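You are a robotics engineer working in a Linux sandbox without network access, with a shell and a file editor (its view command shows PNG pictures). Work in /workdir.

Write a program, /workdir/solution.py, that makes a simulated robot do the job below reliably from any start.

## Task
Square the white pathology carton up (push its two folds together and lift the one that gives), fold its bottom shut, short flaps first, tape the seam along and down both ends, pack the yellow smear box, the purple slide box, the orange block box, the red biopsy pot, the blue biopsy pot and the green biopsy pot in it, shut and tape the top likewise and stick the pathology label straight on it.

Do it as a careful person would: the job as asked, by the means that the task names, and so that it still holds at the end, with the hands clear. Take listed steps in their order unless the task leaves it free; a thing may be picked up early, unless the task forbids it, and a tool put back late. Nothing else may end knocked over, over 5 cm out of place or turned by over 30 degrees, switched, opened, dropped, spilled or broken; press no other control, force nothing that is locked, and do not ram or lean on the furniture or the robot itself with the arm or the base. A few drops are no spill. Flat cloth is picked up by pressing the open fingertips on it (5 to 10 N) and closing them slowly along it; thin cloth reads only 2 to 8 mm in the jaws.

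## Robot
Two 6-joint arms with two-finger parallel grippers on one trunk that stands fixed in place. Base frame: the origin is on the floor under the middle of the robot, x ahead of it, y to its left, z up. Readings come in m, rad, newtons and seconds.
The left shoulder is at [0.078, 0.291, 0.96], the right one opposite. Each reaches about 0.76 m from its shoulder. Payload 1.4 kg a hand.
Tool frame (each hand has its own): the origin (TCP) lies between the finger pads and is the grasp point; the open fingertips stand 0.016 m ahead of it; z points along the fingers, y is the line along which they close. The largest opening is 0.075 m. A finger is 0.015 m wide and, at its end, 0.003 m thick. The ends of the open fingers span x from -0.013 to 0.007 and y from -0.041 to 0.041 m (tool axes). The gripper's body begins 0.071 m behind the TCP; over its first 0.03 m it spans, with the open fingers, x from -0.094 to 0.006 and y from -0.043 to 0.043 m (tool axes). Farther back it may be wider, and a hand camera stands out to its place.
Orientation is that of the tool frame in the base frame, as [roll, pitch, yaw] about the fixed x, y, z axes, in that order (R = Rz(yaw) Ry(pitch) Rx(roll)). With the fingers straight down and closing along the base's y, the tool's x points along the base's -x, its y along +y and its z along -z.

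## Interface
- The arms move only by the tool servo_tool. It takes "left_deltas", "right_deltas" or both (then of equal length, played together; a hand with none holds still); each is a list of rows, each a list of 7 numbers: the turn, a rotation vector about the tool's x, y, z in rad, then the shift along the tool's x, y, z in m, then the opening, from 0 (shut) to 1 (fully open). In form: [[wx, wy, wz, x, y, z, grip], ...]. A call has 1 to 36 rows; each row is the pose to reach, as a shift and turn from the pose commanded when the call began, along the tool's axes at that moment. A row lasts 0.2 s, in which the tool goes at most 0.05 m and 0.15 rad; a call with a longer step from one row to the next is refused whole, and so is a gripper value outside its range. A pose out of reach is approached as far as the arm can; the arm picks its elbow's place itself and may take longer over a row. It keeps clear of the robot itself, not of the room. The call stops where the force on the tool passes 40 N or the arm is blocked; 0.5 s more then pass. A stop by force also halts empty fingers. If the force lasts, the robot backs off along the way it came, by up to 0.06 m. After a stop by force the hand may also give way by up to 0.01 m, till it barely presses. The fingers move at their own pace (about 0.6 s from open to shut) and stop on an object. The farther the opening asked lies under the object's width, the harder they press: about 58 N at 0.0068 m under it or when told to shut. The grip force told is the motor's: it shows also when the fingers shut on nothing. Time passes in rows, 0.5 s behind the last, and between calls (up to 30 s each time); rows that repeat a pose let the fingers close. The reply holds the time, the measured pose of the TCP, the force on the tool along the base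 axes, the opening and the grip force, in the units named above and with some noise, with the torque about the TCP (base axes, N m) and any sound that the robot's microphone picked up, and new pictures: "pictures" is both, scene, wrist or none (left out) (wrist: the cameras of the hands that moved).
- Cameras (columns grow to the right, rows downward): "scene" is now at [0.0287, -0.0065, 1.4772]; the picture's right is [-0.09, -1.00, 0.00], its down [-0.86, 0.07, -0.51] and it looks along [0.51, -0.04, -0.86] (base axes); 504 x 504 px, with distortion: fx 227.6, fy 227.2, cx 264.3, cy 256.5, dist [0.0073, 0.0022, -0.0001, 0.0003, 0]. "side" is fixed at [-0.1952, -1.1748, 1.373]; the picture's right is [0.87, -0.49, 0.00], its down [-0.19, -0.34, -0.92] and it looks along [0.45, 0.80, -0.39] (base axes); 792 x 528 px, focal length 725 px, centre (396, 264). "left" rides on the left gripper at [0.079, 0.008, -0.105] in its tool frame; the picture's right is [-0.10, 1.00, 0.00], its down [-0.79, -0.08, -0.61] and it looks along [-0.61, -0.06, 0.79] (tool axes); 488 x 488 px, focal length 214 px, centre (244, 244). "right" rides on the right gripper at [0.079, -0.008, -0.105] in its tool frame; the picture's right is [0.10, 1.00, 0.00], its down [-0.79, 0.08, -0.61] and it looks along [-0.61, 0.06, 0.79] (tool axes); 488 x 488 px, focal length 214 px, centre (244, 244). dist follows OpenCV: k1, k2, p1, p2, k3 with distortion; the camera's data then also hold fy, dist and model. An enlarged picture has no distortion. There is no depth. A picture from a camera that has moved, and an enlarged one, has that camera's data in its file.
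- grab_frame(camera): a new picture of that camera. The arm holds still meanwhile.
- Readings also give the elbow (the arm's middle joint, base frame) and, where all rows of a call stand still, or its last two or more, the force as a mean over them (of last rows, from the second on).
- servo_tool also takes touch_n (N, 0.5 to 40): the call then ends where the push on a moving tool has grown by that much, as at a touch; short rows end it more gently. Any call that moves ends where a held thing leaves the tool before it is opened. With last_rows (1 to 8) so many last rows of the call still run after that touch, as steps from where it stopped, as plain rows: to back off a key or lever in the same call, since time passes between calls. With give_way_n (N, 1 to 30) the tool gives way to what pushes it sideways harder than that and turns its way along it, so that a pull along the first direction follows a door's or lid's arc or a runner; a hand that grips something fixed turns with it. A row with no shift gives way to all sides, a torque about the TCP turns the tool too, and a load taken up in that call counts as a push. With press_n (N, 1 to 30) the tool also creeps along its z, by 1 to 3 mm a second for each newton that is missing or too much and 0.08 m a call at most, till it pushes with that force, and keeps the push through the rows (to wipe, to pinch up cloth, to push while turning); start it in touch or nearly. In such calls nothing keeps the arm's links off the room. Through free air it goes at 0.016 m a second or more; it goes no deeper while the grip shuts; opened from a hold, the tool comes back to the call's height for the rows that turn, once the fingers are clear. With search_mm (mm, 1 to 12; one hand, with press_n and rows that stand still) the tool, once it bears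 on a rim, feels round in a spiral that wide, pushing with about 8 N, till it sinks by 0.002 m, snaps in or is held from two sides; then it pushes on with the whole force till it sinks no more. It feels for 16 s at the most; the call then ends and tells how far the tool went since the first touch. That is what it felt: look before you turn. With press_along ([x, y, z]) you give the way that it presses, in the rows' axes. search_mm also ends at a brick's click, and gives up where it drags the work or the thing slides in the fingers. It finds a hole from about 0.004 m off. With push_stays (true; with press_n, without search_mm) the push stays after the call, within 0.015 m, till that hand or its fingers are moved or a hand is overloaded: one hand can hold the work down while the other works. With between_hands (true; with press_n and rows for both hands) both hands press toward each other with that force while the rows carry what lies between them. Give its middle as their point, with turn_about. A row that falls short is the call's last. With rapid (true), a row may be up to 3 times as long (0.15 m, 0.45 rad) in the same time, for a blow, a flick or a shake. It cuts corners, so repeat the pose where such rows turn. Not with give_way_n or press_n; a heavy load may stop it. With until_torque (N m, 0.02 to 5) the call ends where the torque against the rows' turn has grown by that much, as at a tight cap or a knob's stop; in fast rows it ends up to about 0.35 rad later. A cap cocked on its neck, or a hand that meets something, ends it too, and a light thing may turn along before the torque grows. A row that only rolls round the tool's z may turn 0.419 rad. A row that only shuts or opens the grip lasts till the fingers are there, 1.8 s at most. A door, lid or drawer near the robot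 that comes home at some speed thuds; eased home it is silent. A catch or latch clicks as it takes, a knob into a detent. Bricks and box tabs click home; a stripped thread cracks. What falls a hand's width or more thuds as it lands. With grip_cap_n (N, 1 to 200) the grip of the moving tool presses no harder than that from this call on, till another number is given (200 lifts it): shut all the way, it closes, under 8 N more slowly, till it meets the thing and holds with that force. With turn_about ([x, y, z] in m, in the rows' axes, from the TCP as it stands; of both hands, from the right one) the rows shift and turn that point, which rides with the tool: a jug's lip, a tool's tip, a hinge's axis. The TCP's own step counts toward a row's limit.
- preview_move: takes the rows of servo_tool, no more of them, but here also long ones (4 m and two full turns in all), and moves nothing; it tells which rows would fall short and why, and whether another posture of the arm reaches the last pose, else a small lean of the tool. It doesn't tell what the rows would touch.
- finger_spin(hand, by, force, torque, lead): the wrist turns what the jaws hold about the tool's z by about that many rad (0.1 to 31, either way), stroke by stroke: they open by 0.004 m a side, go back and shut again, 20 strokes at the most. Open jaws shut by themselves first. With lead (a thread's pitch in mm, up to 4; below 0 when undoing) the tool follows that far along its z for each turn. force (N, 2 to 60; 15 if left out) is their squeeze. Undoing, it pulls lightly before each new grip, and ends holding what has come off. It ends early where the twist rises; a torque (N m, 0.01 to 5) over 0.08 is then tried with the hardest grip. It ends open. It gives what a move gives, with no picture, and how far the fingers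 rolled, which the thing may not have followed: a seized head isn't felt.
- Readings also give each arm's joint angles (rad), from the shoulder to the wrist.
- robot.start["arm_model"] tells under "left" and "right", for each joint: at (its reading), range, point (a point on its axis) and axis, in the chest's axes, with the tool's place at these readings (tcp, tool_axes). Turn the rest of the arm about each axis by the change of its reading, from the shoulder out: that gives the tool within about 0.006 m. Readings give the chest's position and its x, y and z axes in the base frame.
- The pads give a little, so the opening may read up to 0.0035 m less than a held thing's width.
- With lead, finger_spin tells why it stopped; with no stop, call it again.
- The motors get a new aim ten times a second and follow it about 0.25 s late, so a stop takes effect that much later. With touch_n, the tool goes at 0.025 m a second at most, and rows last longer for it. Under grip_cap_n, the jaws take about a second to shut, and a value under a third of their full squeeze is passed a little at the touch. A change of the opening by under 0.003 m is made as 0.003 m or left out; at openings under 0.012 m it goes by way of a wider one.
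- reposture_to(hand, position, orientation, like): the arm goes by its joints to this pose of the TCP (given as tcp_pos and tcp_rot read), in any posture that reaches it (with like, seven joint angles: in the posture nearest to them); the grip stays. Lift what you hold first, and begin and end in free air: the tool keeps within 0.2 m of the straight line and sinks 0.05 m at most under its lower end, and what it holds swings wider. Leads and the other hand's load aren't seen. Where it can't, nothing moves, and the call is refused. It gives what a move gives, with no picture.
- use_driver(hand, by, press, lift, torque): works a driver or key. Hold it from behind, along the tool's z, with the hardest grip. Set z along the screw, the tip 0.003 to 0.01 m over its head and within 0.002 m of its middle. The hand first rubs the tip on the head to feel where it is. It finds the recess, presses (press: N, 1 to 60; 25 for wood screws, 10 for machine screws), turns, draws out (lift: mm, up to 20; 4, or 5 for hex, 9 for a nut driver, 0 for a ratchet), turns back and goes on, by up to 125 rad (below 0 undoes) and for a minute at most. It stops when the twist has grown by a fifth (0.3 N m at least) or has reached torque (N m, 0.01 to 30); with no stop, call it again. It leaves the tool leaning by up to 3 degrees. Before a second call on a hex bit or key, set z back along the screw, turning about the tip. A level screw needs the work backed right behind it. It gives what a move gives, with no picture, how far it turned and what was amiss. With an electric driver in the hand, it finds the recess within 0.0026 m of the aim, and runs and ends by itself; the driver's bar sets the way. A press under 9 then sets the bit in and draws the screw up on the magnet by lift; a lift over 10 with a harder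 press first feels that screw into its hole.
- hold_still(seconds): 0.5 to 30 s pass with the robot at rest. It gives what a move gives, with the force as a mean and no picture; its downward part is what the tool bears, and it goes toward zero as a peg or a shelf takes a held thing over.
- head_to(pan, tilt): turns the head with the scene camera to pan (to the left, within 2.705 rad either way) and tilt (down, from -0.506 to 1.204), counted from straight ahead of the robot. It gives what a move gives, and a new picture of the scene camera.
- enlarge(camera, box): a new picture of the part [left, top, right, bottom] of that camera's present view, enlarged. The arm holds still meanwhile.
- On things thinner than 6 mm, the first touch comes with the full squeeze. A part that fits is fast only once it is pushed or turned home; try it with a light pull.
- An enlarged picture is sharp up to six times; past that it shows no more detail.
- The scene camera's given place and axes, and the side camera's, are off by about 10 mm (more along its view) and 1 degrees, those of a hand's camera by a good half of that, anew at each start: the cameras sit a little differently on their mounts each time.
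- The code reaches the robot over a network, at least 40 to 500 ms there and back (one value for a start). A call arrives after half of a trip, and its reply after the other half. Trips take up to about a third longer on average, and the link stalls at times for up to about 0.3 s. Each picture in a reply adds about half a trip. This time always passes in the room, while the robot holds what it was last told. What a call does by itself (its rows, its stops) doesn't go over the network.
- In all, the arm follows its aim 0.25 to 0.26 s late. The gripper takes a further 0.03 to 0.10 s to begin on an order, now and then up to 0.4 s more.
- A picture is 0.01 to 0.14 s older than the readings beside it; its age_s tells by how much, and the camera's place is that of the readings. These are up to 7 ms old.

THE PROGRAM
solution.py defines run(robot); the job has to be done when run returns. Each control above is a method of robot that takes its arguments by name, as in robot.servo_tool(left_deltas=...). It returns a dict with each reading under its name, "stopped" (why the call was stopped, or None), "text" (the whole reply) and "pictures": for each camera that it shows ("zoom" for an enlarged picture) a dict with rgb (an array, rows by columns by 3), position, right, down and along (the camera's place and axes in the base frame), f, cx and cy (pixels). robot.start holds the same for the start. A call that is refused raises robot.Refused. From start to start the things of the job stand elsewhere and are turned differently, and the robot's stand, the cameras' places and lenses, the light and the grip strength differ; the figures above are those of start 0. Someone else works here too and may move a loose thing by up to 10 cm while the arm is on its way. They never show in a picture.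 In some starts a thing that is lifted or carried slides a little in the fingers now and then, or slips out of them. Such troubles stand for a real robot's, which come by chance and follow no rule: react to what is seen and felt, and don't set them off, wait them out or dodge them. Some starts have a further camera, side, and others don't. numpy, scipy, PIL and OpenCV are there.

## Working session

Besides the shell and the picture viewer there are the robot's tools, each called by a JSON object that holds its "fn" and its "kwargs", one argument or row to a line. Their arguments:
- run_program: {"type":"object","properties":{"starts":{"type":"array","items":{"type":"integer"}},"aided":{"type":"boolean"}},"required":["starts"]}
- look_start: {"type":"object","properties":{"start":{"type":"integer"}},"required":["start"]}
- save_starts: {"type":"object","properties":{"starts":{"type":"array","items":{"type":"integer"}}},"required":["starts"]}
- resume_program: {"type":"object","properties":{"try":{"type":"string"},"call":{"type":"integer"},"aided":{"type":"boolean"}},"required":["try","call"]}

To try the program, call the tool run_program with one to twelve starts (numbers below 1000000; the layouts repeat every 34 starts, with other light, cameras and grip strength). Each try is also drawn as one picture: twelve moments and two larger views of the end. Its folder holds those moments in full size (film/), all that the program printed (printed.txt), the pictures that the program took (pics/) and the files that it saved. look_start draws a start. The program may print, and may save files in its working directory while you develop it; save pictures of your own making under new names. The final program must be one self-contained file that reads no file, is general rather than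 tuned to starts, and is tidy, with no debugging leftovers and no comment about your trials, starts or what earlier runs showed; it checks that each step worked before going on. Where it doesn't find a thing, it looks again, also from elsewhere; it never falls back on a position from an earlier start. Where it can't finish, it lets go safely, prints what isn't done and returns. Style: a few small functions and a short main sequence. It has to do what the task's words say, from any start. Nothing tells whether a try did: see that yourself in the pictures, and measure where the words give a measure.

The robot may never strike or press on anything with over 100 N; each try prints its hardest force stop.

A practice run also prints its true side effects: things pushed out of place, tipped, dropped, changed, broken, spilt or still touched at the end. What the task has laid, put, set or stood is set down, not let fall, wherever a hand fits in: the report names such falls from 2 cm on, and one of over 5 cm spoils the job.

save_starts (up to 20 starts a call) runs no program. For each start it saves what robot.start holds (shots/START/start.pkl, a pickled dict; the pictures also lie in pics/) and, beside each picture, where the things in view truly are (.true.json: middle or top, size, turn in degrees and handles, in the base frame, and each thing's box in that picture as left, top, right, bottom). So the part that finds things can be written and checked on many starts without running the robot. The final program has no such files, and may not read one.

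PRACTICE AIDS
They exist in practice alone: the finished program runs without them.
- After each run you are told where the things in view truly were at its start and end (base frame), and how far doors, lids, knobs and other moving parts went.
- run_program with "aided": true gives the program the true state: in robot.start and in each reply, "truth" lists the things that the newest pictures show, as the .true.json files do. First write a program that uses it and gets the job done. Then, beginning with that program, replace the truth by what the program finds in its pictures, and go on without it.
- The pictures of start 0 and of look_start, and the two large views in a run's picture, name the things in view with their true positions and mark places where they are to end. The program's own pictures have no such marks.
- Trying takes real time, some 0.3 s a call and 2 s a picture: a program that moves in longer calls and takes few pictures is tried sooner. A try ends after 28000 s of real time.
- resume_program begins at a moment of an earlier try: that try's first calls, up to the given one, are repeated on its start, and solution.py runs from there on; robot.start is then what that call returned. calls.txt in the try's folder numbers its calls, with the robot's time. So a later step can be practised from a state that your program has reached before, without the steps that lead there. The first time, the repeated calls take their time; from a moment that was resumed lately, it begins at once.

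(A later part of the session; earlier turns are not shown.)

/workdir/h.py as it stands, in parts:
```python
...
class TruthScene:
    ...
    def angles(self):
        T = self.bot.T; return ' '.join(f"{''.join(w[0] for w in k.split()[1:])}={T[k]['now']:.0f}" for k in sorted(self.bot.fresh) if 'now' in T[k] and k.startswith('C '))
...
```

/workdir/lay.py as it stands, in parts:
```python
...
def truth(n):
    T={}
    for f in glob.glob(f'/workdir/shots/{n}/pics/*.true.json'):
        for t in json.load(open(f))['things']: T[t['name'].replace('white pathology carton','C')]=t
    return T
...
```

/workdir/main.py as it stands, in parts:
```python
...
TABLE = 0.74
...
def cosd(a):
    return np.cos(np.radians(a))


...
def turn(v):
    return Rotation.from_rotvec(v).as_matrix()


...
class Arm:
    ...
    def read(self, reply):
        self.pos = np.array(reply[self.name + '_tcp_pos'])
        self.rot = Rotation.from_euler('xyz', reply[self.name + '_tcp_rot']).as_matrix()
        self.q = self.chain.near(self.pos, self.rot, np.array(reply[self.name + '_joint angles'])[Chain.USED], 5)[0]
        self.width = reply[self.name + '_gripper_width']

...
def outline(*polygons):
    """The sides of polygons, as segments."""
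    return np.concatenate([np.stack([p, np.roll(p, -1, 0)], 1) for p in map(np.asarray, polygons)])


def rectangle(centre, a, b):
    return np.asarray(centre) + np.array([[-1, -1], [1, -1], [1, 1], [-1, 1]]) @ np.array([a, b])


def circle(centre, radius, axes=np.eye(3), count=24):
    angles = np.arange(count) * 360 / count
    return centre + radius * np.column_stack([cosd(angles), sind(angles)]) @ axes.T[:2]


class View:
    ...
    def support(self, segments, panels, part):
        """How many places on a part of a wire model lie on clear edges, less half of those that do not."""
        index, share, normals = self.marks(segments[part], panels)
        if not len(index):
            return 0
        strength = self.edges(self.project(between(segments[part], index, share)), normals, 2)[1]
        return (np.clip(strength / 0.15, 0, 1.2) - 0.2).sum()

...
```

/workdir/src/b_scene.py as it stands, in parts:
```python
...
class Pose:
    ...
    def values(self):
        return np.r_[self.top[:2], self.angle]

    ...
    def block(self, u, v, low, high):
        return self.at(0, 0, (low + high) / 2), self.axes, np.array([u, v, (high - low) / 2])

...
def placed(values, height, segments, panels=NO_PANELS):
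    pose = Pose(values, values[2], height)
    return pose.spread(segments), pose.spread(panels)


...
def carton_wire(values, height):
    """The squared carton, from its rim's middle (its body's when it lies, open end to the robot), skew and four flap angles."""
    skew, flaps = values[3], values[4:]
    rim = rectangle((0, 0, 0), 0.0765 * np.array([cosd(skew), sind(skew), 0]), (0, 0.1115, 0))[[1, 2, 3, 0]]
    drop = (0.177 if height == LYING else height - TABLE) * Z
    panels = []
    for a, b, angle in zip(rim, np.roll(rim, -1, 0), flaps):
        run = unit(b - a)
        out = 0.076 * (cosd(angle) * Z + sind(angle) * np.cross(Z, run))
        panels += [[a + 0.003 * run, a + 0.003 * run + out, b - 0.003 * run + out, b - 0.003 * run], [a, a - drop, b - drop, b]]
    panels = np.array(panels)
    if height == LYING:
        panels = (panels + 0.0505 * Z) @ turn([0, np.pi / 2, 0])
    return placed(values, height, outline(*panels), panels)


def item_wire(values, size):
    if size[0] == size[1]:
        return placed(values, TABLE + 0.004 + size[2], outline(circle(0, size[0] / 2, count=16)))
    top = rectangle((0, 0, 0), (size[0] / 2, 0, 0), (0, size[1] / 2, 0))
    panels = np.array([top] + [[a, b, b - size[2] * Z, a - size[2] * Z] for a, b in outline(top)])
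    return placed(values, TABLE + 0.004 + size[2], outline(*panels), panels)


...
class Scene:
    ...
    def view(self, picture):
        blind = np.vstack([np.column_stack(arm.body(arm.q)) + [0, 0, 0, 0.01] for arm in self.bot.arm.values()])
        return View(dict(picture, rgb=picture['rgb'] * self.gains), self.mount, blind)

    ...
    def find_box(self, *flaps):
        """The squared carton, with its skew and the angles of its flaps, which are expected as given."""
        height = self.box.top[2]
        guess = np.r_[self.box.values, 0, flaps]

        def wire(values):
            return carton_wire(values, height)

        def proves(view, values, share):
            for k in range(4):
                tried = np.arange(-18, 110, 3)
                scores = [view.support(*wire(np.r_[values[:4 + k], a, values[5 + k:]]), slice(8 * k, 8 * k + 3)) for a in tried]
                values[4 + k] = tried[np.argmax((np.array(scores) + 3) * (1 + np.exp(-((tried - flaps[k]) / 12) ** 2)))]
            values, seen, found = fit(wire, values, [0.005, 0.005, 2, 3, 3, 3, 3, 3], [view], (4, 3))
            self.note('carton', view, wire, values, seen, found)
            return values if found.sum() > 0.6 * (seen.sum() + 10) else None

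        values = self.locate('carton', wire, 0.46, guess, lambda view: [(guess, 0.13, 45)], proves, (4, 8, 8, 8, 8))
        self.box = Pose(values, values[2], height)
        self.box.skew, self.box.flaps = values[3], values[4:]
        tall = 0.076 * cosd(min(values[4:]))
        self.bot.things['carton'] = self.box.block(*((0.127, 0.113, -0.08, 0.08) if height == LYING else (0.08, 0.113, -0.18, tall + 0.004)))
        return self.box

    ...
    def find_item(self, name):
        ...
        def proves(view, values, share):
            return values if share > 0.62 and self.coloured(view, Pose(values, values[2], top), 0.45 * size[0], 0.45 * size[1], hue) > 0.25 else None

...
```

```bash
cd /workdir; cat h.py; cat go.sh; cat build.sh; cat vt.py; cat t4.py; cat lay.py
```

```text
"""dev harness"""
import os, sys, pickle, json, time
from PIL import Image
import main as m
from main import *
np.set_printoptions(precision=3, suppress=True, linewidth=200)
def ii(v): return '[' + ' '.join(str(int(round(x))) for x in v) + ']'
def project(pic, P):
    d = np.atleast_2d(P) - pic['position']
    x, y, z = d @ pic['right'], d @ pic['down'], d @ pic['along']
    return np.c_[pic['cx'] + pic['f'] * x / z, pic['cy'] + pic.get('fy', pic['f']) * y / z]
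def short(n): return n.replace('white pathology carton', 'C')
def conf(): return json.load(open('/workdir/conf.json'))
class DevBot(Bot):
    def __init__(self, robot):
        self.n = 0; self.T = {}; self.fresh = []; self.stage = ''; self.worst = {}
        Bot.__init__(self, robot); self.upd(robot.start)
    def upd(self, r):
        if r.get('pictures') and r.get('truth') is not None:
            self.fresh = [short(t['name']) for t in r['truth']]
            for t in r['truth']: self.T[short(t['name'])] = t
    def call(self, name, **kw):
        reply = Bot.call(self, name, **kw); self.n += 1; self.upd(reply)
        odd = [l for l in reply.get('text', '').split('\n') if l and not l.startswith(('time', 'left_', 'right_', 'chest', 'head', 'left joints', 'right joints', 'heard', 'stops so far'))]
        if odd and name not in ('enlarge', 'grab_frame', 'head_to'): print('   NOTE', self.n, self.stage, str(odd)[:230])
        return reply
    def move(self, paths, **kw):
        ok = Bot.move(self, paths, **kw)
        if isinstance(self.robot, Fake):
            for h in paths:
                but = [k for k in self.things if k not in ('platform', 'mast')]; g = float(self.clearance(h, self.arm[h].wanted, but=but)); s = self.arm[h].chain.slack(self.arm[h].wanted)
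                if os.environ.get('GAPS'): print(sys._getframe(1).f_lineno if sys._getframe(1).f_code.co_name not in ('go', 'both', 'track') else sys._getframe(2).f_lineno, h[0], round(g, 3), round(s, 2), end=' | ')
                for key, val in ((h[0] + 'gap', g), (h[0] + 'slack', s)):
                    if val < self.worst.get(key, (9,))[0]: self.worst[key] = (round(val, 3), sys._getframe(1).f_lineno if sys._getframe(1).f_code.co_name not in ('go', 'both', 'track') else sys._getframe(2).f_lineno)
        return ok
    def sounds(self): return ' '.join(l[7:] for l in self.last['text'].split('\n') if l.startswith('heard'))
    def note(self, tag, x):
        if not isinstance(self.robot, Fake) and self.stage in conf()['talk']: print(f'[{x*1000:.0f} {self.sounds()}]', end='')
class TruthScene:
    def __init__(self, bot):
        self.bot = bot; self.n = 0; self.cams = dict(bot.robot.start['pictures']); self.box = None; self.gun_home = None; self.y0 = 0
    @property
    def fake(self): return isinstance(self.bot.robot, Fake)
    def save(self, name, pic):
        Image.fromarray(pic['rgb']).save(f'p{self.n:02d}_{name}.png')
        bot = self.bot; pickle.dump(dict(pic=pic, truth={k: bot.T[k] for k in bot.fresh}, q={h: (a.q, a.width) for h, a in bot.arm.items()}, stage=bot.stage), open(f'p{self.n:02d}_{name}.pkl', 'wb')); self.n += 1
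    def head(self, P):
        d = np.asarray(P) - [0.03, 0, 1.48]
        r = self.bot.call('head_to', pan=float(np.arctan2(d[1], d[0])), tilt=float(min(1.2, np.arctan2(-d[2], np.hypot(*d[:2]))))); self.cams['scene'] = r['pictures']['scene']
    def peek(self, name, P, size=0.5, cam='side'):
        if self.fake: return
        if cam not in self.cams: cam = 'scene'
        if cam == 'scene': self.head(P)
        pic = self.cams[cam]; P = np.array(P, float); u, v = project(pic, P)[0]; H, W = pic['rgb'].shape[:2]
        h = min(size / 2 * pic['f'] / ((P - pic['position']) @ pic['along']), W / 2 - 1); hv = h * H / W
        u = np.clip(u, h, W - h); v = np.clip(v, hv, H - hv)
        r = self.bot.call('enlarge', camera=cam, box=[int(u - h), int(v - hv), int(u + h), int(v + hv)]); self.save(name, r['pictures']['zoom'])
    def angles(self):
        T = self.bot.T; return ' '.join(f"{''.join(w[0] for w in k.split()[1:])}={T[k]['now']:.0f}" for k in sorted(self.bot.fresh) if 'now' in T[k] and k.startswith('C '))
    def note(self, tag, x=''):
        bot = self.bot
        if self.fake or bot.stage not in conf()['talk']: return
        snd = bot.sounds(); self.peek(tag, self.box.top if self.box else [0.45, 0, 0.8], 0.55); t = bot.T.get('C', {})
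        print('  ', tag, x, snd, self.angles(), *((t['centre'], t['yaw'], t['tilt']) if 'C' in bot.fresh else ()), *[h[0] + ii((a.at - a.goal) * 1000) for h, a in bot.arm.items()])
    def need(self, name, key, P, size):
        for cam in ('scene', 'side'):
            self.peek(name, P, size, cam)
            if key in self.bot.fresh: return self.bot.T[key]
        print('   stale', key); return self.bot.T[key]
    def spot(self, x): return np.array([x, self.y0 - 0.5 * max(0, x - 0.41), TABLE])
    def find_flat(self):
        self.bot.park()
        t = self.bot.T['C inside'] if self.fake else self.need('flat', 'C inside', [0.45, 0, TABLE], 0.8)
        self.box = Carton(t['top'], t['yaw'] + 90, TABLE); self.find_gun(); return self.box
    def opening(self):
        if self.fake: return 20
        self.peek('open', self.box.top, 0.6); T = self.bot.T
        for k, f in (('C left wall', 1), ('C right wall', 1), ('C back wall', -1)):
            if k in self.bot.fresh: return T[k]['now'] if f > 0 else 180 - T[k]['now']
        return 90
    def find_tube(self):
        if not self.fake:
            t = self.need('tube', 'C inside', self.box.top, 0.5); c = self.bot.T['C']['centre'] if 'C' in self.bot.fresh else None
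            walls = [self.bot.T[k]['centre'] for k in ('C left wall', 'C right wall') if k in self.bot.fresh]; bw = self.bot.T.get('C back wall') if 'C back wall' in self.bot.fresh else None
            ang = self.box.angle + wrap(t['yaw'] + 90 - self.box.angle, 180)
            self.box = Carton(c if c is not None else bw['centre'], ang, TABLE + 0.0765, True); print('   tube', self.box.top, ang, self.angles())
        self.bot.things['carton'] = self.box.block(); return self.box
    def find_box(self, shut=False):
        if not self.fake:
            self.peek('box', self.box.top, 0.45, 'scene')
            for again in (1, 0):
                T, F = self.bot.T, self.bot.fresh
                if 'C' in F or not again: break
                self.peek('box', self.box.top, 0.45)
            t = T['C']; ang = self.box.angle + wrap(t['yaw'] + 90 - self.box.angle, 180); U = yawed(ang)[:, 0]; c = np.array(t['centre'])
            c = c + 0.0765 * U * np.sign((self.box.top - c) @ U)
            old = self.box; self.box = Carton(c, ang, old.top[2]); print('   box', ii(c[:2] * 1000), round(ang), 'moved', ii((self.box.top - old.top)[:2] @ old.axes[:2, :2] * 1000), self.angles(), '' if 'C' in F else 'STALE')
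        self.bot.things['carton'] = self.box.block(0.004 if shut else 0.076); return self.box
    def expect_gun(self, handle, heading):
        self.gun = handle, heading; M = yawed(heading); self.bot.things['gun'] = (handle + M @ [0.094, 0.016, 0], M, np.array([0.154, 0.063, 0.03]))
    def find_gun(self):
        if self.fake:
            if self.gun_home is None: self.gun = np.array([0.286, -0.384, 0.769]), -8
        else:
            t = self.need('gun', 'red tape gun', self.gun[0] + yawed(self.gun[1]) @ [0.09, 0, 0] if self.gun_home else self.box.at(0, -0.35, 0.03), 0.45); self.gun = np.array(t['handles'][0]), t['yaw']
        self.gun_home = self.gun_home or self.gun; self.expect_gun(*self.gun); return self.gun
    def gun_rest(self):
        H, a = self.gun_home; return H + yawed(a) @ [0.09, 0, 0] - yawed(62) @ [0.09, 0, 0] + [0, 0.03, 0], 62
    def roller_aside(self):
        if self.fake: return 0
        a = self.bot.arm['right']; g = self.need('roller', 'red tape gun', a.at + 0.05 * Z, 0.35); H, C = np.array(g['handles'][0]), np.array(g['centre']); G = a.rot @ GRIPPED
        H0 = a.pos - G @ [0.04, 0, 0]; dH, dC = H - H0, C - H0 - G @ [0.0937, 0.016, 0]; dR = dH + (dC - dH) * 2.5
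        print('   roller true-reading', ii(dR @ self.box.axes * 1000)); return dR @ self.box.U + 0.004
class Fake:
    def __init__(self, start): self.start = start; self.bot = None
    def __getattr__(self, name):
        def f(**kw):
            r = dict(self.bot.last, stopped=None, truth=None, text='', pictures={})
            if name == 'servo_tool':
                for h in HANDS:
                    st = np.diff(np.vstack([np.zeros(7), kw.get(h + '_deltas', [[0] * 7])]), axis=0)
                    if np.linalg.norm(st[:, 3:6], axis=1).max() > 0.15 or np.linalg.norm(st[:, :3], axis=1).max() > 0.45: print('STEP too long', h, self.bot.stage)
            for h, a in self.bot.arm.items():
                r[h + '_tcp_pos'] = a.p; r[h + '_tcp_rot'] = Rotation.from_matrix(a.R).as_euler('xyz'); r[h + '_joint angles'] = np.insert(a.wanted, 2, 0)
            return r
        return f
def staged(robot, fake_truth=None):
    C = conf(); steps = list(m.STEPS); names = [n for n, f in steps]
    if C['from']:
        run, stage = C['from'].split(); bot, scene = pickle.load(open(f'/workdir/{run}/ck_{stage}.pkl', 'rb')); bot.robot = robot; scene.n = 0; steps = steps[names.index(stage) + 1:]
    else:
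        bot = DevBot(robot); bot.T.update(fake_truth or {}); scene = TruthScene(bot)
    fake = isinstance(robot, Fake)
    if fake: robot.bot = bot
    for name, f in steps:
        bot.stage = name; bot.worst = {}; t = time.time(); f(bot, scene)
        if not fake: bot.robot = None; pickle.dump((bot, scene), open(f'ck_{name}.pkl', 'wb')); bot.robot = robot
        print('==', name, 'call', bot.n, *((bot.worst, f'{time.time() - t:.1f}s') if fake else ('t', bot.last['time'])))
        if name == C['until']: break
if __name__ == '__main__':
    import h, lay
    n = int(sys.argv[1]) if len(sys.argv) > 1 else 31
    h.staged(h.Fake(pickle.load(open(f'/workdir/shots/{n}/start.pkl', 'rb'))), lay.truth(n))
#!/bin/bash
# go.sh "runs/N stage"|"" until "talk,stages" [start]: build, configure the dev stub, dry run
cd /workdir; ./build.sh
printf "import sys; sys.path.insert(0,'/workdir')\nfrom h import staged\ndef run(robot): staged(robot)\n" > solution.py
python - "$1" "$2" "$3" <<'P'
import sys,json; json.dump({'from':sys.argv[1],'until':sys.argv[2],'talk':sys.argv[3].split(',')},open('/workdir/conf.json','w'))
P
python h.py $4 2>&1 | tail -${TAIL:-14} | cut -c1-220
#!/bin/bash
cat /workdir/src/[a-z]_*.py > /workdir/main.py
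"""vision test helpers"""
import glob, pickle, sys, time, numpy as np, cv2
from main import *
from PIL import Image
np.set_printoptions(precision=4, suppress=True, linewidth=200)
def load(run, pat): return [pickle.load(open(f, 'rb')) for f in sorted(glob.glob(f'/workdir/runs/{run}/{pat}.pkl'))]
def draw(view, shape_out, img=None, col=(255, 0, 255), z=1):
    img = np.ascontiguousarray(cv2.resize(view.rgb.clip(0, 255).astype(np.uint8), None, fx=z, fy=z)) if img is None else img
    i, s, n = view.marks(*shape_out)
    for u, v in view.project(between(shape_out[0], i, s)): cv2.circle(img, (int((u + .5) * z), int((v + .5) * z)), 1, col, -1)
    return img
def sheet(imgs, cols, scale=1, out='/workdir/v/a.png'):
    h = max(i.shape[0] for i in imgs); w = max(i.shape[1] for i in imgs); rows = -(-len(imgs) // cols); S = np.zeros((rows * h, cols * w, 3), np.uint8)
    for k, i in enumerate(imgs): S[k // cols * h:k // cols * h + i.shape[0], k % cols * w:k % cols * w + i.shape[1]] = i
    Image.fromarray(cv2.resize(S, None, fx=scale, fy=scale, interpolation=cv2.INTER_AREA)).save(out)
NOP = np.zeros((0, 4, 3))
from t3 import *
class B: 
    things={}
    def stand_aside(self): pass
class Off(Scene):
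    def __init__(s,pics,mount): Scene.__init__(s,B()); s.pics=pics; s.mount=mount; s.imgs=[]; s.looks=0; s.log=[]
    def look(s,point,size,pan=None):
        s.looks+=1; best=None
        for d in s.pics:
            v=View(dict(d['pic'],rgb=d['pic']['rgb']*s.gains),s.mount); m=v.pixel_size(np.array(point))*504; u=v.project(np.array(point))
            c=abs(np.log(m/size))+3*max(0,np.abs(u-252).max()-170)/100
            if best is None or c<best[0]: best=c,v
        return best[1]
    def note(s,name,view,wire,values,seen,found): s.imgs.append(draw(view,wire(values))); s.log.append(f'{name[:3]}{found.sum()/seen.sum():.2f}')
if __name__=='__main__':
  imgs=[]
  for n in (1,5,12,17,22,27):
    D=load(f'078_start{n}','p0[3-6]*'); T={}
    for d in D: T.update(d['truth'])
    sc=Off(D,plat_mount(n)); mid=sc.plan(sc.look([.45,0,.74],1.5),TABLE)[70:150,100:320]; sc.gains=np.array([137,168,157])/np.median(mid[hued(mid,145,45,0.09)],0)
    t=time.time()
    try: sc.survey()
    except Trouble as e: print(e,sc.log); sheet(sc.imgs[-3:],3,1); sys.exit()
    print(n,round(time.time()-t,1),sc.looks,*sc.log)
    c=T['C']; P=Pose(c['centre'],c['yaw']+90,0).moved(0,-0.075); out=[('flat',sc.box,P.top,P.angle,360),('lab',sc.label,T['pathology label']['centre'],T['pathology label']['yaw']+90,360)]
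    if 'red tape gun' in T: out.append(('gun',sc.gun,T['red tape gun']['handles'][0],T['red tape gun']['yaw'],360))
    out+=[(k[:3],p,T[k]['centre'],T[k]['yaw'] if 'box' in k else p.angle,180) for k,p in sc.items.items()]
    print('   ',*[f"{k} {((p.top[:2]-c[:2])*1000).round().astype(int)} {wrap(p.angle-a,per):.0f}" for k,p,c,a,per in out])
    imgs.append(np.dstack([(sc.free*2500).clip(0,255),sc.table*60,sc.table*0]).astype(np.uint8)[::-1,::-1])
  sheet(imgs,3,1)
import json,glob,pickle,numpy as np,cv2
from dev import *
def truth(n):
    T={}
    for f in glob.glob(f'/workdir/shots/{n}/pics/*.true.json'):
        for t in json.load(open(f))['things']: T[t['name'].replace('white pathology carton','C')]=t
    return T
def top_view(pic,z=0.74,x0=0.1,x1=0.95,y0=-0.8,y1=0.7,s=300):
    X,Y=np.meshgrid(np.linspace(x1,x0,int((x1-x0)*s)),np.linspace(y1,y0,int((y1-y0)*s)),indexing='ij')
    uv=project(pic,np.c_[X.ravel(),Y.ravel(),np.full(X.size,z)]).astype(np.float32)
    return cv2.remap(pic['rgb'],uv[:,0].reshape(X.shape),uv[:,1].reshape(X.shape),cv2.INTER_LINEAR)
if __name__=='__main__':
    rows=[]
    for n in range(34):
        T=truth(n); c=T.get('C inside',{}); g=T.get('red tape gun',{}); tr=T.get('specimen tray',{}); l=T.get('pathology label',{})
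        f=lambda t,k='centre':('%4d %4d %4d'%(t[k][0]*1000,t[k][1]*1000,t['yaw']) if t else '      -       ')
        print(n,'|',f(c,'top'),'|',f(tr),'|',f(g),'|',f(l))
```

View /workdir/start0/pics/000_side.png

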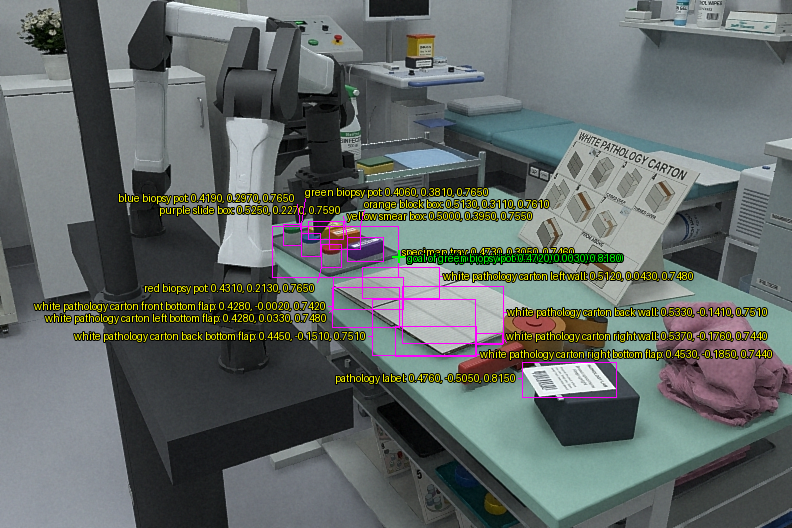

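```bash
cd /workdir; python lay.py; python - <<'P'
import lay
T=lay.truth(31)
for k,t in T.items():
    if not k.startswith('C '): print(k,{a:b for a,b in t.items() if a not in('name','box')})
P
```

```text
0 |  472    3  -83 |  473  305 -172 |       -        |  476 -505 -110
1 |  440   43   -6 |       -        |       -        |  490 -444  -85
2 |  426   13  -79 |  435  340   26 |       -        |  455 -513  -99
3 |  404   64  -98 |       -        |       -        |  495 -456 -106
4 |  326   14  -93 |  418  289   80 |       -        |  379 -579  -61
5 |  407  131  -74 |  441  508  147 |       -        |  454 -371  -86
6 |  409   61  -72 |  395  371  -12 |       -        |  416 -459  -75
7 |  457  122 -102 |       -        |       -        |  527 -405  -90
8 |  414    1 -104 |       -        |       -        |  427 -543 -106
9 |  433   26  -83 |       -        |       -        |  490 -513 -106
10 |  371    3  -95 |       -        |       -        |  410 -512  -73
11 |  415  -30  -90 |       -        |       -        |  464 -540  -90
12 |  401  147  -88 |  397  445  -87 |       -        |  400 -431  -73
13 |  445   24 -106 |       -        |       -        |  485 -514 -101
14 |  427   23  -78 |       -        |       -        |  495 -501  -81
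15 |  415  120  -90 |  481  433  -61 |       -        |  464 -390  -90
16 |  432  -10 -103 |       -        |       -        |  486 -575  -73
17 |  467   39  -94 |  482  334 -124 |       -        |  430 -520 -121
18 |  461   44  -78 |       -        |  481 -274   -6 |  476 -475 -100
19 |  306  135 -107 |       -        |       -        |  309 -401 -117
20 |  315  170  -90 |  335  501  -95 |       -        |  364 -340  -90
21 |  465    1 -108 |       -        |       -        |  462 -538  -91
22 |  391    2  -86 |       -        |       -        |  463 -528  -91
23 |  476  -31  -91 |  530  298  -14 |       -        |  492 -554  -81
24 |  442   30  -67 |       -        |       -        |  399 -506 -104
25 |  536  141 -123 |       -        |       -        |  552 -393 -114
26 |  358  168 -123 |  370  462 -104 |       -        |  395 -444  -64
27 |  427   57  -72 |       -        |       -        |  491 -474  -96
28 |  413   49  -84 |       -        |       -        |  466 -449 -107
29 |  464   11  -85 |       -        |       -        |  537 -508 -103
30 |  340  170 -118 |  390  472  159 |       -        |  382 -413  -72
31 |  375  -44  -77 |  352  309   22 |       -        |  340 -571  -72
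32 |  369  140 -106 |       -        |       -        |  399 -418  -82
33 |  503   97 -123 |       -        |       -        |  469 -428 -120
C {'centre': [0.418, -0.034, 0.742], 'size': [0.22, 0.101, 0.004], 'yaw': -77.0, 'tilt': 0, 'foot_top_z': [0.74, 0.743]}
yellow smear box {'centre': [0.347, 0.215, 0.755], 'size': [0.08, 0.04, 0.022], 'yaw': 24.0, 'tilt': 0, 'foot_top_z': [0.744, 0.766]}
purple slide box {'centre': [0.283, 0.373, 0.759], 'size': [0.082, 0.034, 0.03], 'yaw': 25.0, 'tilt': 0, 'foot_top_z': [0.744, 0.774]}
orange block box {'centre': [0.315, 0.294, 0.761], 'size': [0.062, 0.046, 0.034], 'yaw': 18.0, 'tilt': 0, 'foot_top_z': [0.744, 0.778]}
red biopsy pot {'centre': [0.371, 0.408, 0.765], 'size': [0.042, 0.042, 0.042], 'yaw': 22.0, 'tilt': 0, 'foot_top_z': [0.744, 0.786]}
blue biopsy pot {'centre': [0.403, 0.33, 0.765], 'size': [0.042, 0.042, 0.042], 'yaw': 22.0, 'tilt': 0, 'foot_top_z': [0.744, 0.786]}
green biopsy pot {'centre': [0.435, 0.251, 0.765], 'size': [0.042, 0.042, 0.042], 'yaw': 22.0, 'tilt': 0, 'foot_top_z': [0.744, 0.786]}
pathology label {'centre': [0.34, -0.571, 0.815], 'size': [0.076, 0.114, 0.0], 'yaw': -72.0, 'tilt': 0, 'foot_top_z': [0.814, 0.816]}
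specimen tray {'centre': [0.352, 0.309, 0.746], 'size': [0.2, 0.28, 0.012], 'yaw': 22.0, 'tilt': 0, 'foot_top_z': [0.74, 0.752]}
```

```bash
cd /workdir; cat t6.py; cat t3.py | head -20; ./build.sh; python t4.py 2>&1 | tail -3
```

```text
from t4 import *
st=pickle.load(open('shots/31/start.pkl','rb'))['pictures']['scene']; K=np.array([[st['f'],0,st['cx']-.5],[0,st['fy'],st['cy']-.5],[0,0,1]])
v=View(dict(st,rgb=cv2.undistort(st['rgb'],K,np.array(st['dist']))),np.zeros(6))
def plat(x): v.place(x); return outline(rectangle([0.0426,0,0.854],[0.1216,0,0],[0,0.4354,0])),NOP
M=fit(plat,np.zeros(6),[.02]*3+[.03]*3,[v],(12,8,5,3,3))[0]
imgs=[]; rng=np.random.default_rng(0)
for run,name,exp in [('074','p04_tube',(0,0,0,0)),('074','p05_box',(0,0,0,0)),('074','p07_box',(0,0,0,50)),('074','p09_box',(0,50,0,50)),('074','p11_box',(0,80,0,80)),('074','p16_box',(40,85,0,85)),('076','p*box',(0,80,0,80)),('076','p*box',(40,85,0,85)),('076','p*box',(40,85,40,85))]:
    D=load(run+'_start31',name); d=D[0] if run=='074' else D[(exp[0]>0)+(exp[2]>0)]; T=d['truth']; sc=Off([d],M); c=T['C']; ang=c['yaw']+90
    lying='tube' in name; P=Pose(c['centre'],ang,LYING) if lying else Pose(c['centre'],ang,UPTURNED).moved(0.0765,0)
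    sc.box=P.moved(*rng.normal(0,.01,2),0,rng.normal(0,4)); t=time.time()
    try: b=sc.find_box(*exp)
    except Trouble: print(name,'FAIL',sc.log); imgs.append(sc.imgs[0]); continue
    print(name,round(time.time()-t,1),sc.log,((b.top-P.top)@P.axes*1000).round(),round(b.angle-ang),round(b.skew),b.flaps.round(),[T.get(f'C {k} bottom flap',{}).get('now') for k in ('back','left','front','right')],T.get('C left wall',{}).get('now')); imgs.append(sc.imgs[-1])
sheet(imgs,5,0.7)
from vt import *
import main
def plat_mount(s):
    views=[View(d['pic'],np.zeros(6)) for d in load(f'078_start{s}','p0[0-3]*')]
    def plat(x):
        for v in views: v.place(x)
        return outline(rectangle([0.0426,0,0.854],[0.1216,0,0],[0,0.4354,0])),NOP
    return fit(plat,np.zeros(6),[.02]*3+[.03]*3,views,(20,14,8,5,3,3))[0]
if __name__=='__main__':
  imgs=[]
  for s in (1,5,12,17,22,27):
    sc=Scene(None); m=plat_mount(s); D=load(f'078_start{s}','p0[3-6]*'); v=View(D[0]['pic'],m)
    mid=sc.plan(v,TABLE)[70:150,100:320]; g=np.array([137,168,157])/np.median(mid[hued(mid,145,45,0.09)],0)
    v=View(dict(D[0]['pic'],rgb=D[0]['pic']['rgb']*g),m); P=sc.plan(v,TABLE); im=P.clip(0,255).astype(np.uint8); M=np.zeros_like(im)
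    M[hued(P,155,28,0.1)&~hued(P,155,28,0.4)]=(0,70,0); M[pale(P)]=200
    for k,(h,_) in ITEMS.items(): M[hued(P,h,22 if h>100 else 11)]=cv2.cvtColor(np.float32([[[h,1,1]]]),cv2.COLOR_HSV2RGB)[0,0]*255
    imgs+=[im[::-1,::-1],M[::-1,::-1]]
  sheet(imgs,4,1)
22 6.1 20 fla0.86 tap0.98 lab1.00 yel0.90 pur1.00 ora0.95 red1.00 blu1.00 gre1.00
    flat [4 0] -0 lab [ 1 -1] 1 gun [1 1] 0 yel [ 0 -1] 0 pur [2 1] 0 ora [1 1] 0 red [1 0] 0 blu [1 0] 0 gre [1 0] 0
the red biopsy pot is not seen ['fla0.85', 'tap0.91', 'lab1.00', 'yel0.94', 'pur0.97', 'ora0.95', 'red0.67', 'red0.67']
```

View /workdir/v/a.png

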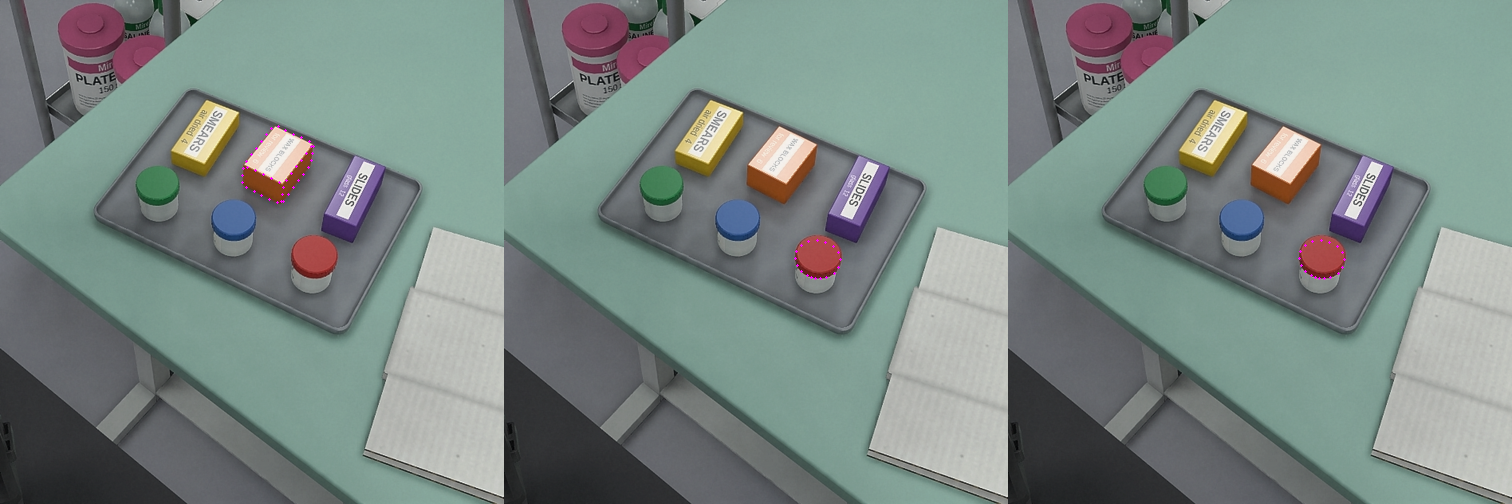

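```bash
cd /workdir; python - <<'P'
import re
f='src/b_scene.py'; s=open(f).read()
s=s.replace("""    if size[0] == size[1]:
        return placed(values, TABLE + 0.004 + size[2], outline(circle(0, size[0] / 2, count=16)))
    top = rectangle((0, 0, 0), (size[0] / 2, 0, 0), (0, size[1] / 2, 0))
""","""    top = rectangle((0, 0, 0), (size[0] / 2, 0, 0), (0, size[1] / 2, 0))
    if size[0] == size[1]:
        return placed(values, TABLE + 0.004 + size[2], outline(*(circle(-z * Z, size[0] / 2, count=16) for z in (0, 0.011))), [top])
""")
s=s.replace("share > 0.62 and self.coloured","share > 0.52 and self.coloured")
s=s.replace("TABLE + 0.0765\n","TABLE + 0.153\n",1)
s=s.replace('''"""The squared carton, from its rim's middle (its body's when it lies, open end to the robot), skew and four flap angles."""''','''"""The squared carton, from its rim's middle (its upper wall's when it lies, open end to the robot), skew and four flap angles."""''')
s=s.replace("panels = (panels + 0.0505 * Z) @ turn([0, np.pi / 2, 0])","panels = (panels - rim[:2].mean(0) + 0.0505 * Z) @ turn([0, np.pi / 2, 0]) + 0.0765 * (cosd(skew) - 1) * Z")
s=s.replace("""            for k in range(4):
                tried = np.arange(-18, 110, 3)
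                scores = [view.support(*wire(np.r_[values[:4 + k], a, values[5 + k:]]), slice(8 * k, 8 * k + 3)) for a in tried]
                values[4 + k] = tried[np.argmax((np.array(scores) + 3) * (1 + np.exp(-((tried - flaps[k]) / 12) ** 2)))]
""","""            for k in range(3, 8):
                tried, part = (np.arange(-36, 37, 2), slice(None)) if k == 3 else (np.arange(-18, 110, 3), slice(8 * k - 32, 8 * k - 29))
                scores = [view.support(*wire(np.r_[values[:k], a, values[k + 1:]]), part) for a in tried]
                values[k] = tried[np.argmax((np.array(scores) + 3) * (1 + (k > 3) * np.exp(-((tried - guess[k]) / 12) ** 2)))]
""")
s=s.replace("self.box.block(*((0.127, 0.113, -0.08, 0.08) if","self.box.block(*((0.127, 0.113, -0.16, 0.003) if")
open(f,'w').write(s)
P
./build.sh; python t4.py 2>&1 | cut -c1-200; python t6.py
```

```text
1 6.3 20 fla0.87 tap0.96 lab1.00 yel1.00 pur1.00 ora0.97 red1.00 blu1.00 gre1.00
    flat [ 3 -1] 0 lab [ 1 -1] 1 yel [ 0 -1] -1 pur [ 1 -1] -1 ora [ 1 -1] 0 red [0 0] 0 blu [0 0] 0 gre [0 1] 0
5 6.0 20 fla0.83 tap0.97 lab1.00 yel0.97 pur1.00 ora0.97 red1.00 blu1.00 gre1.00
    flat [3 0] -0 lab [ 0 -1] -0 yel [1 0] -0 pur [1 0] -0 ora [0 0] -0 red [ 0 -1] 0 blu [0 0] 0 gre [1 1] 0
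12 5.9 20 fla0.92 tap0.98 lab1.00 yel1.00 pur0.95 ora0.95 red1.00 blu1.00 gre1.00
    flat [1 1] 0 lab [0 1] 0 yel [0 2] -0 pur [1 2] 0 ora [0 1] 0 red [1 1] 0 blu [1 1] 0 gre [0 1] 0
17 5.9 20 fla0.93 tap0.90 lab1.00 yel0.95 pur0.97 ora1.00 red1.00 blu1.00 gre1.00
    flat [1 0] 1 lab [0 0] -0 gun [1 0] 1 yel [ 0 -1] -1 pur [0 0] -1 ora [1 0] -1 red [-1  0] 0 blu [ 0 -1] 0 gre [ 0 -1] 0
22 5.8 20 fla0.86 tap0.98 lab1.00 yel0.90 pur1.00 ora0.95 red1.00 blu1.00 gre1.00
    flat [4 0] -0 lab [ 1 -1] 1 gun [1 1] 0 yel [ 0 -1] 0 pur [2 1] 0 ora [1 1] 0 red [1 1] 0 blu [1 1] 0 gre [1 0] 0
27 5.9 20 fla0.85 tap0.91 lab1.00 yel0.94 pur0.97 ora0.95 red1.00 blu1.00 gre1.00
    flat [ 1 -1] 0 lab [ 0 -1] -0 gun [ 0 -1] 0 yel [0 0] 1 pur [0 1] 1 ora [0 0] 1 red [0 0] 0 blu [-1  1] 0 gre [0 0] 0
p04_tube 0.6 ['car0.78', 'car0.92'] [  3. -17.   0.] 0 -7 [ 1. -0. -3. -1.] [None, None, None, None] None
p05_box 0.6 ['car0.74', 'car0.86'] [ 1. -7.  0.] 0 -6 [ 2. -1. -1. 20.] [0.6, 0.0, 0.0, -0.0] 83.4
p07_box 0.6 ['car0.88', 'car0.88'] [ 1. -1.  0.] 0 -1 [ 0.  0. -1. 47.] [-1.4, 1.0, 0.0, 47.8] 88.1
p09_box 0.6 ['car0.84', 'car0.88'] [-0. -3.  0.] -1 -3 [-1. 29.  0. 47.] [-1.4, 28.4, -0.7, 47.7] 86.4
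p11_box 0.6 ['car0.84', 'car0.84'] [ 1. -2.  0.] 0 -2 [ 0. 82.  0. 74.] [-1.5, 83.1, -0.7, 75.0] 87.4
p16_box 0.6 ['car0.79', 'car0.87'] [-2.  4.  0.] 0 1 [15. 82.  3. 76.] [17.1, 83.5, 0.7, 77.6] 90.8
p*box 0.6 ['car0.91', 'car0.90'] [-2. -0.  0.] 0 -3 [-2. 82.  1. 76.] [-1.3, 83.1, -0.7, 74.6] 87.4
p*box 0.6 ['car0.81', 'car0.81'] [-2.  0.  0.] 0 -2 [41. 82.  1. 87.] [42.1, 83.5, -0.7, 88.5] 87.5
p*box 0.5 ['car0.80', 'car0.79'] [-1.  2.  0.] 0 1 [37. 84. 43. 85.] [36.4, 87.9, 42.6, 87.6] 88.3
```

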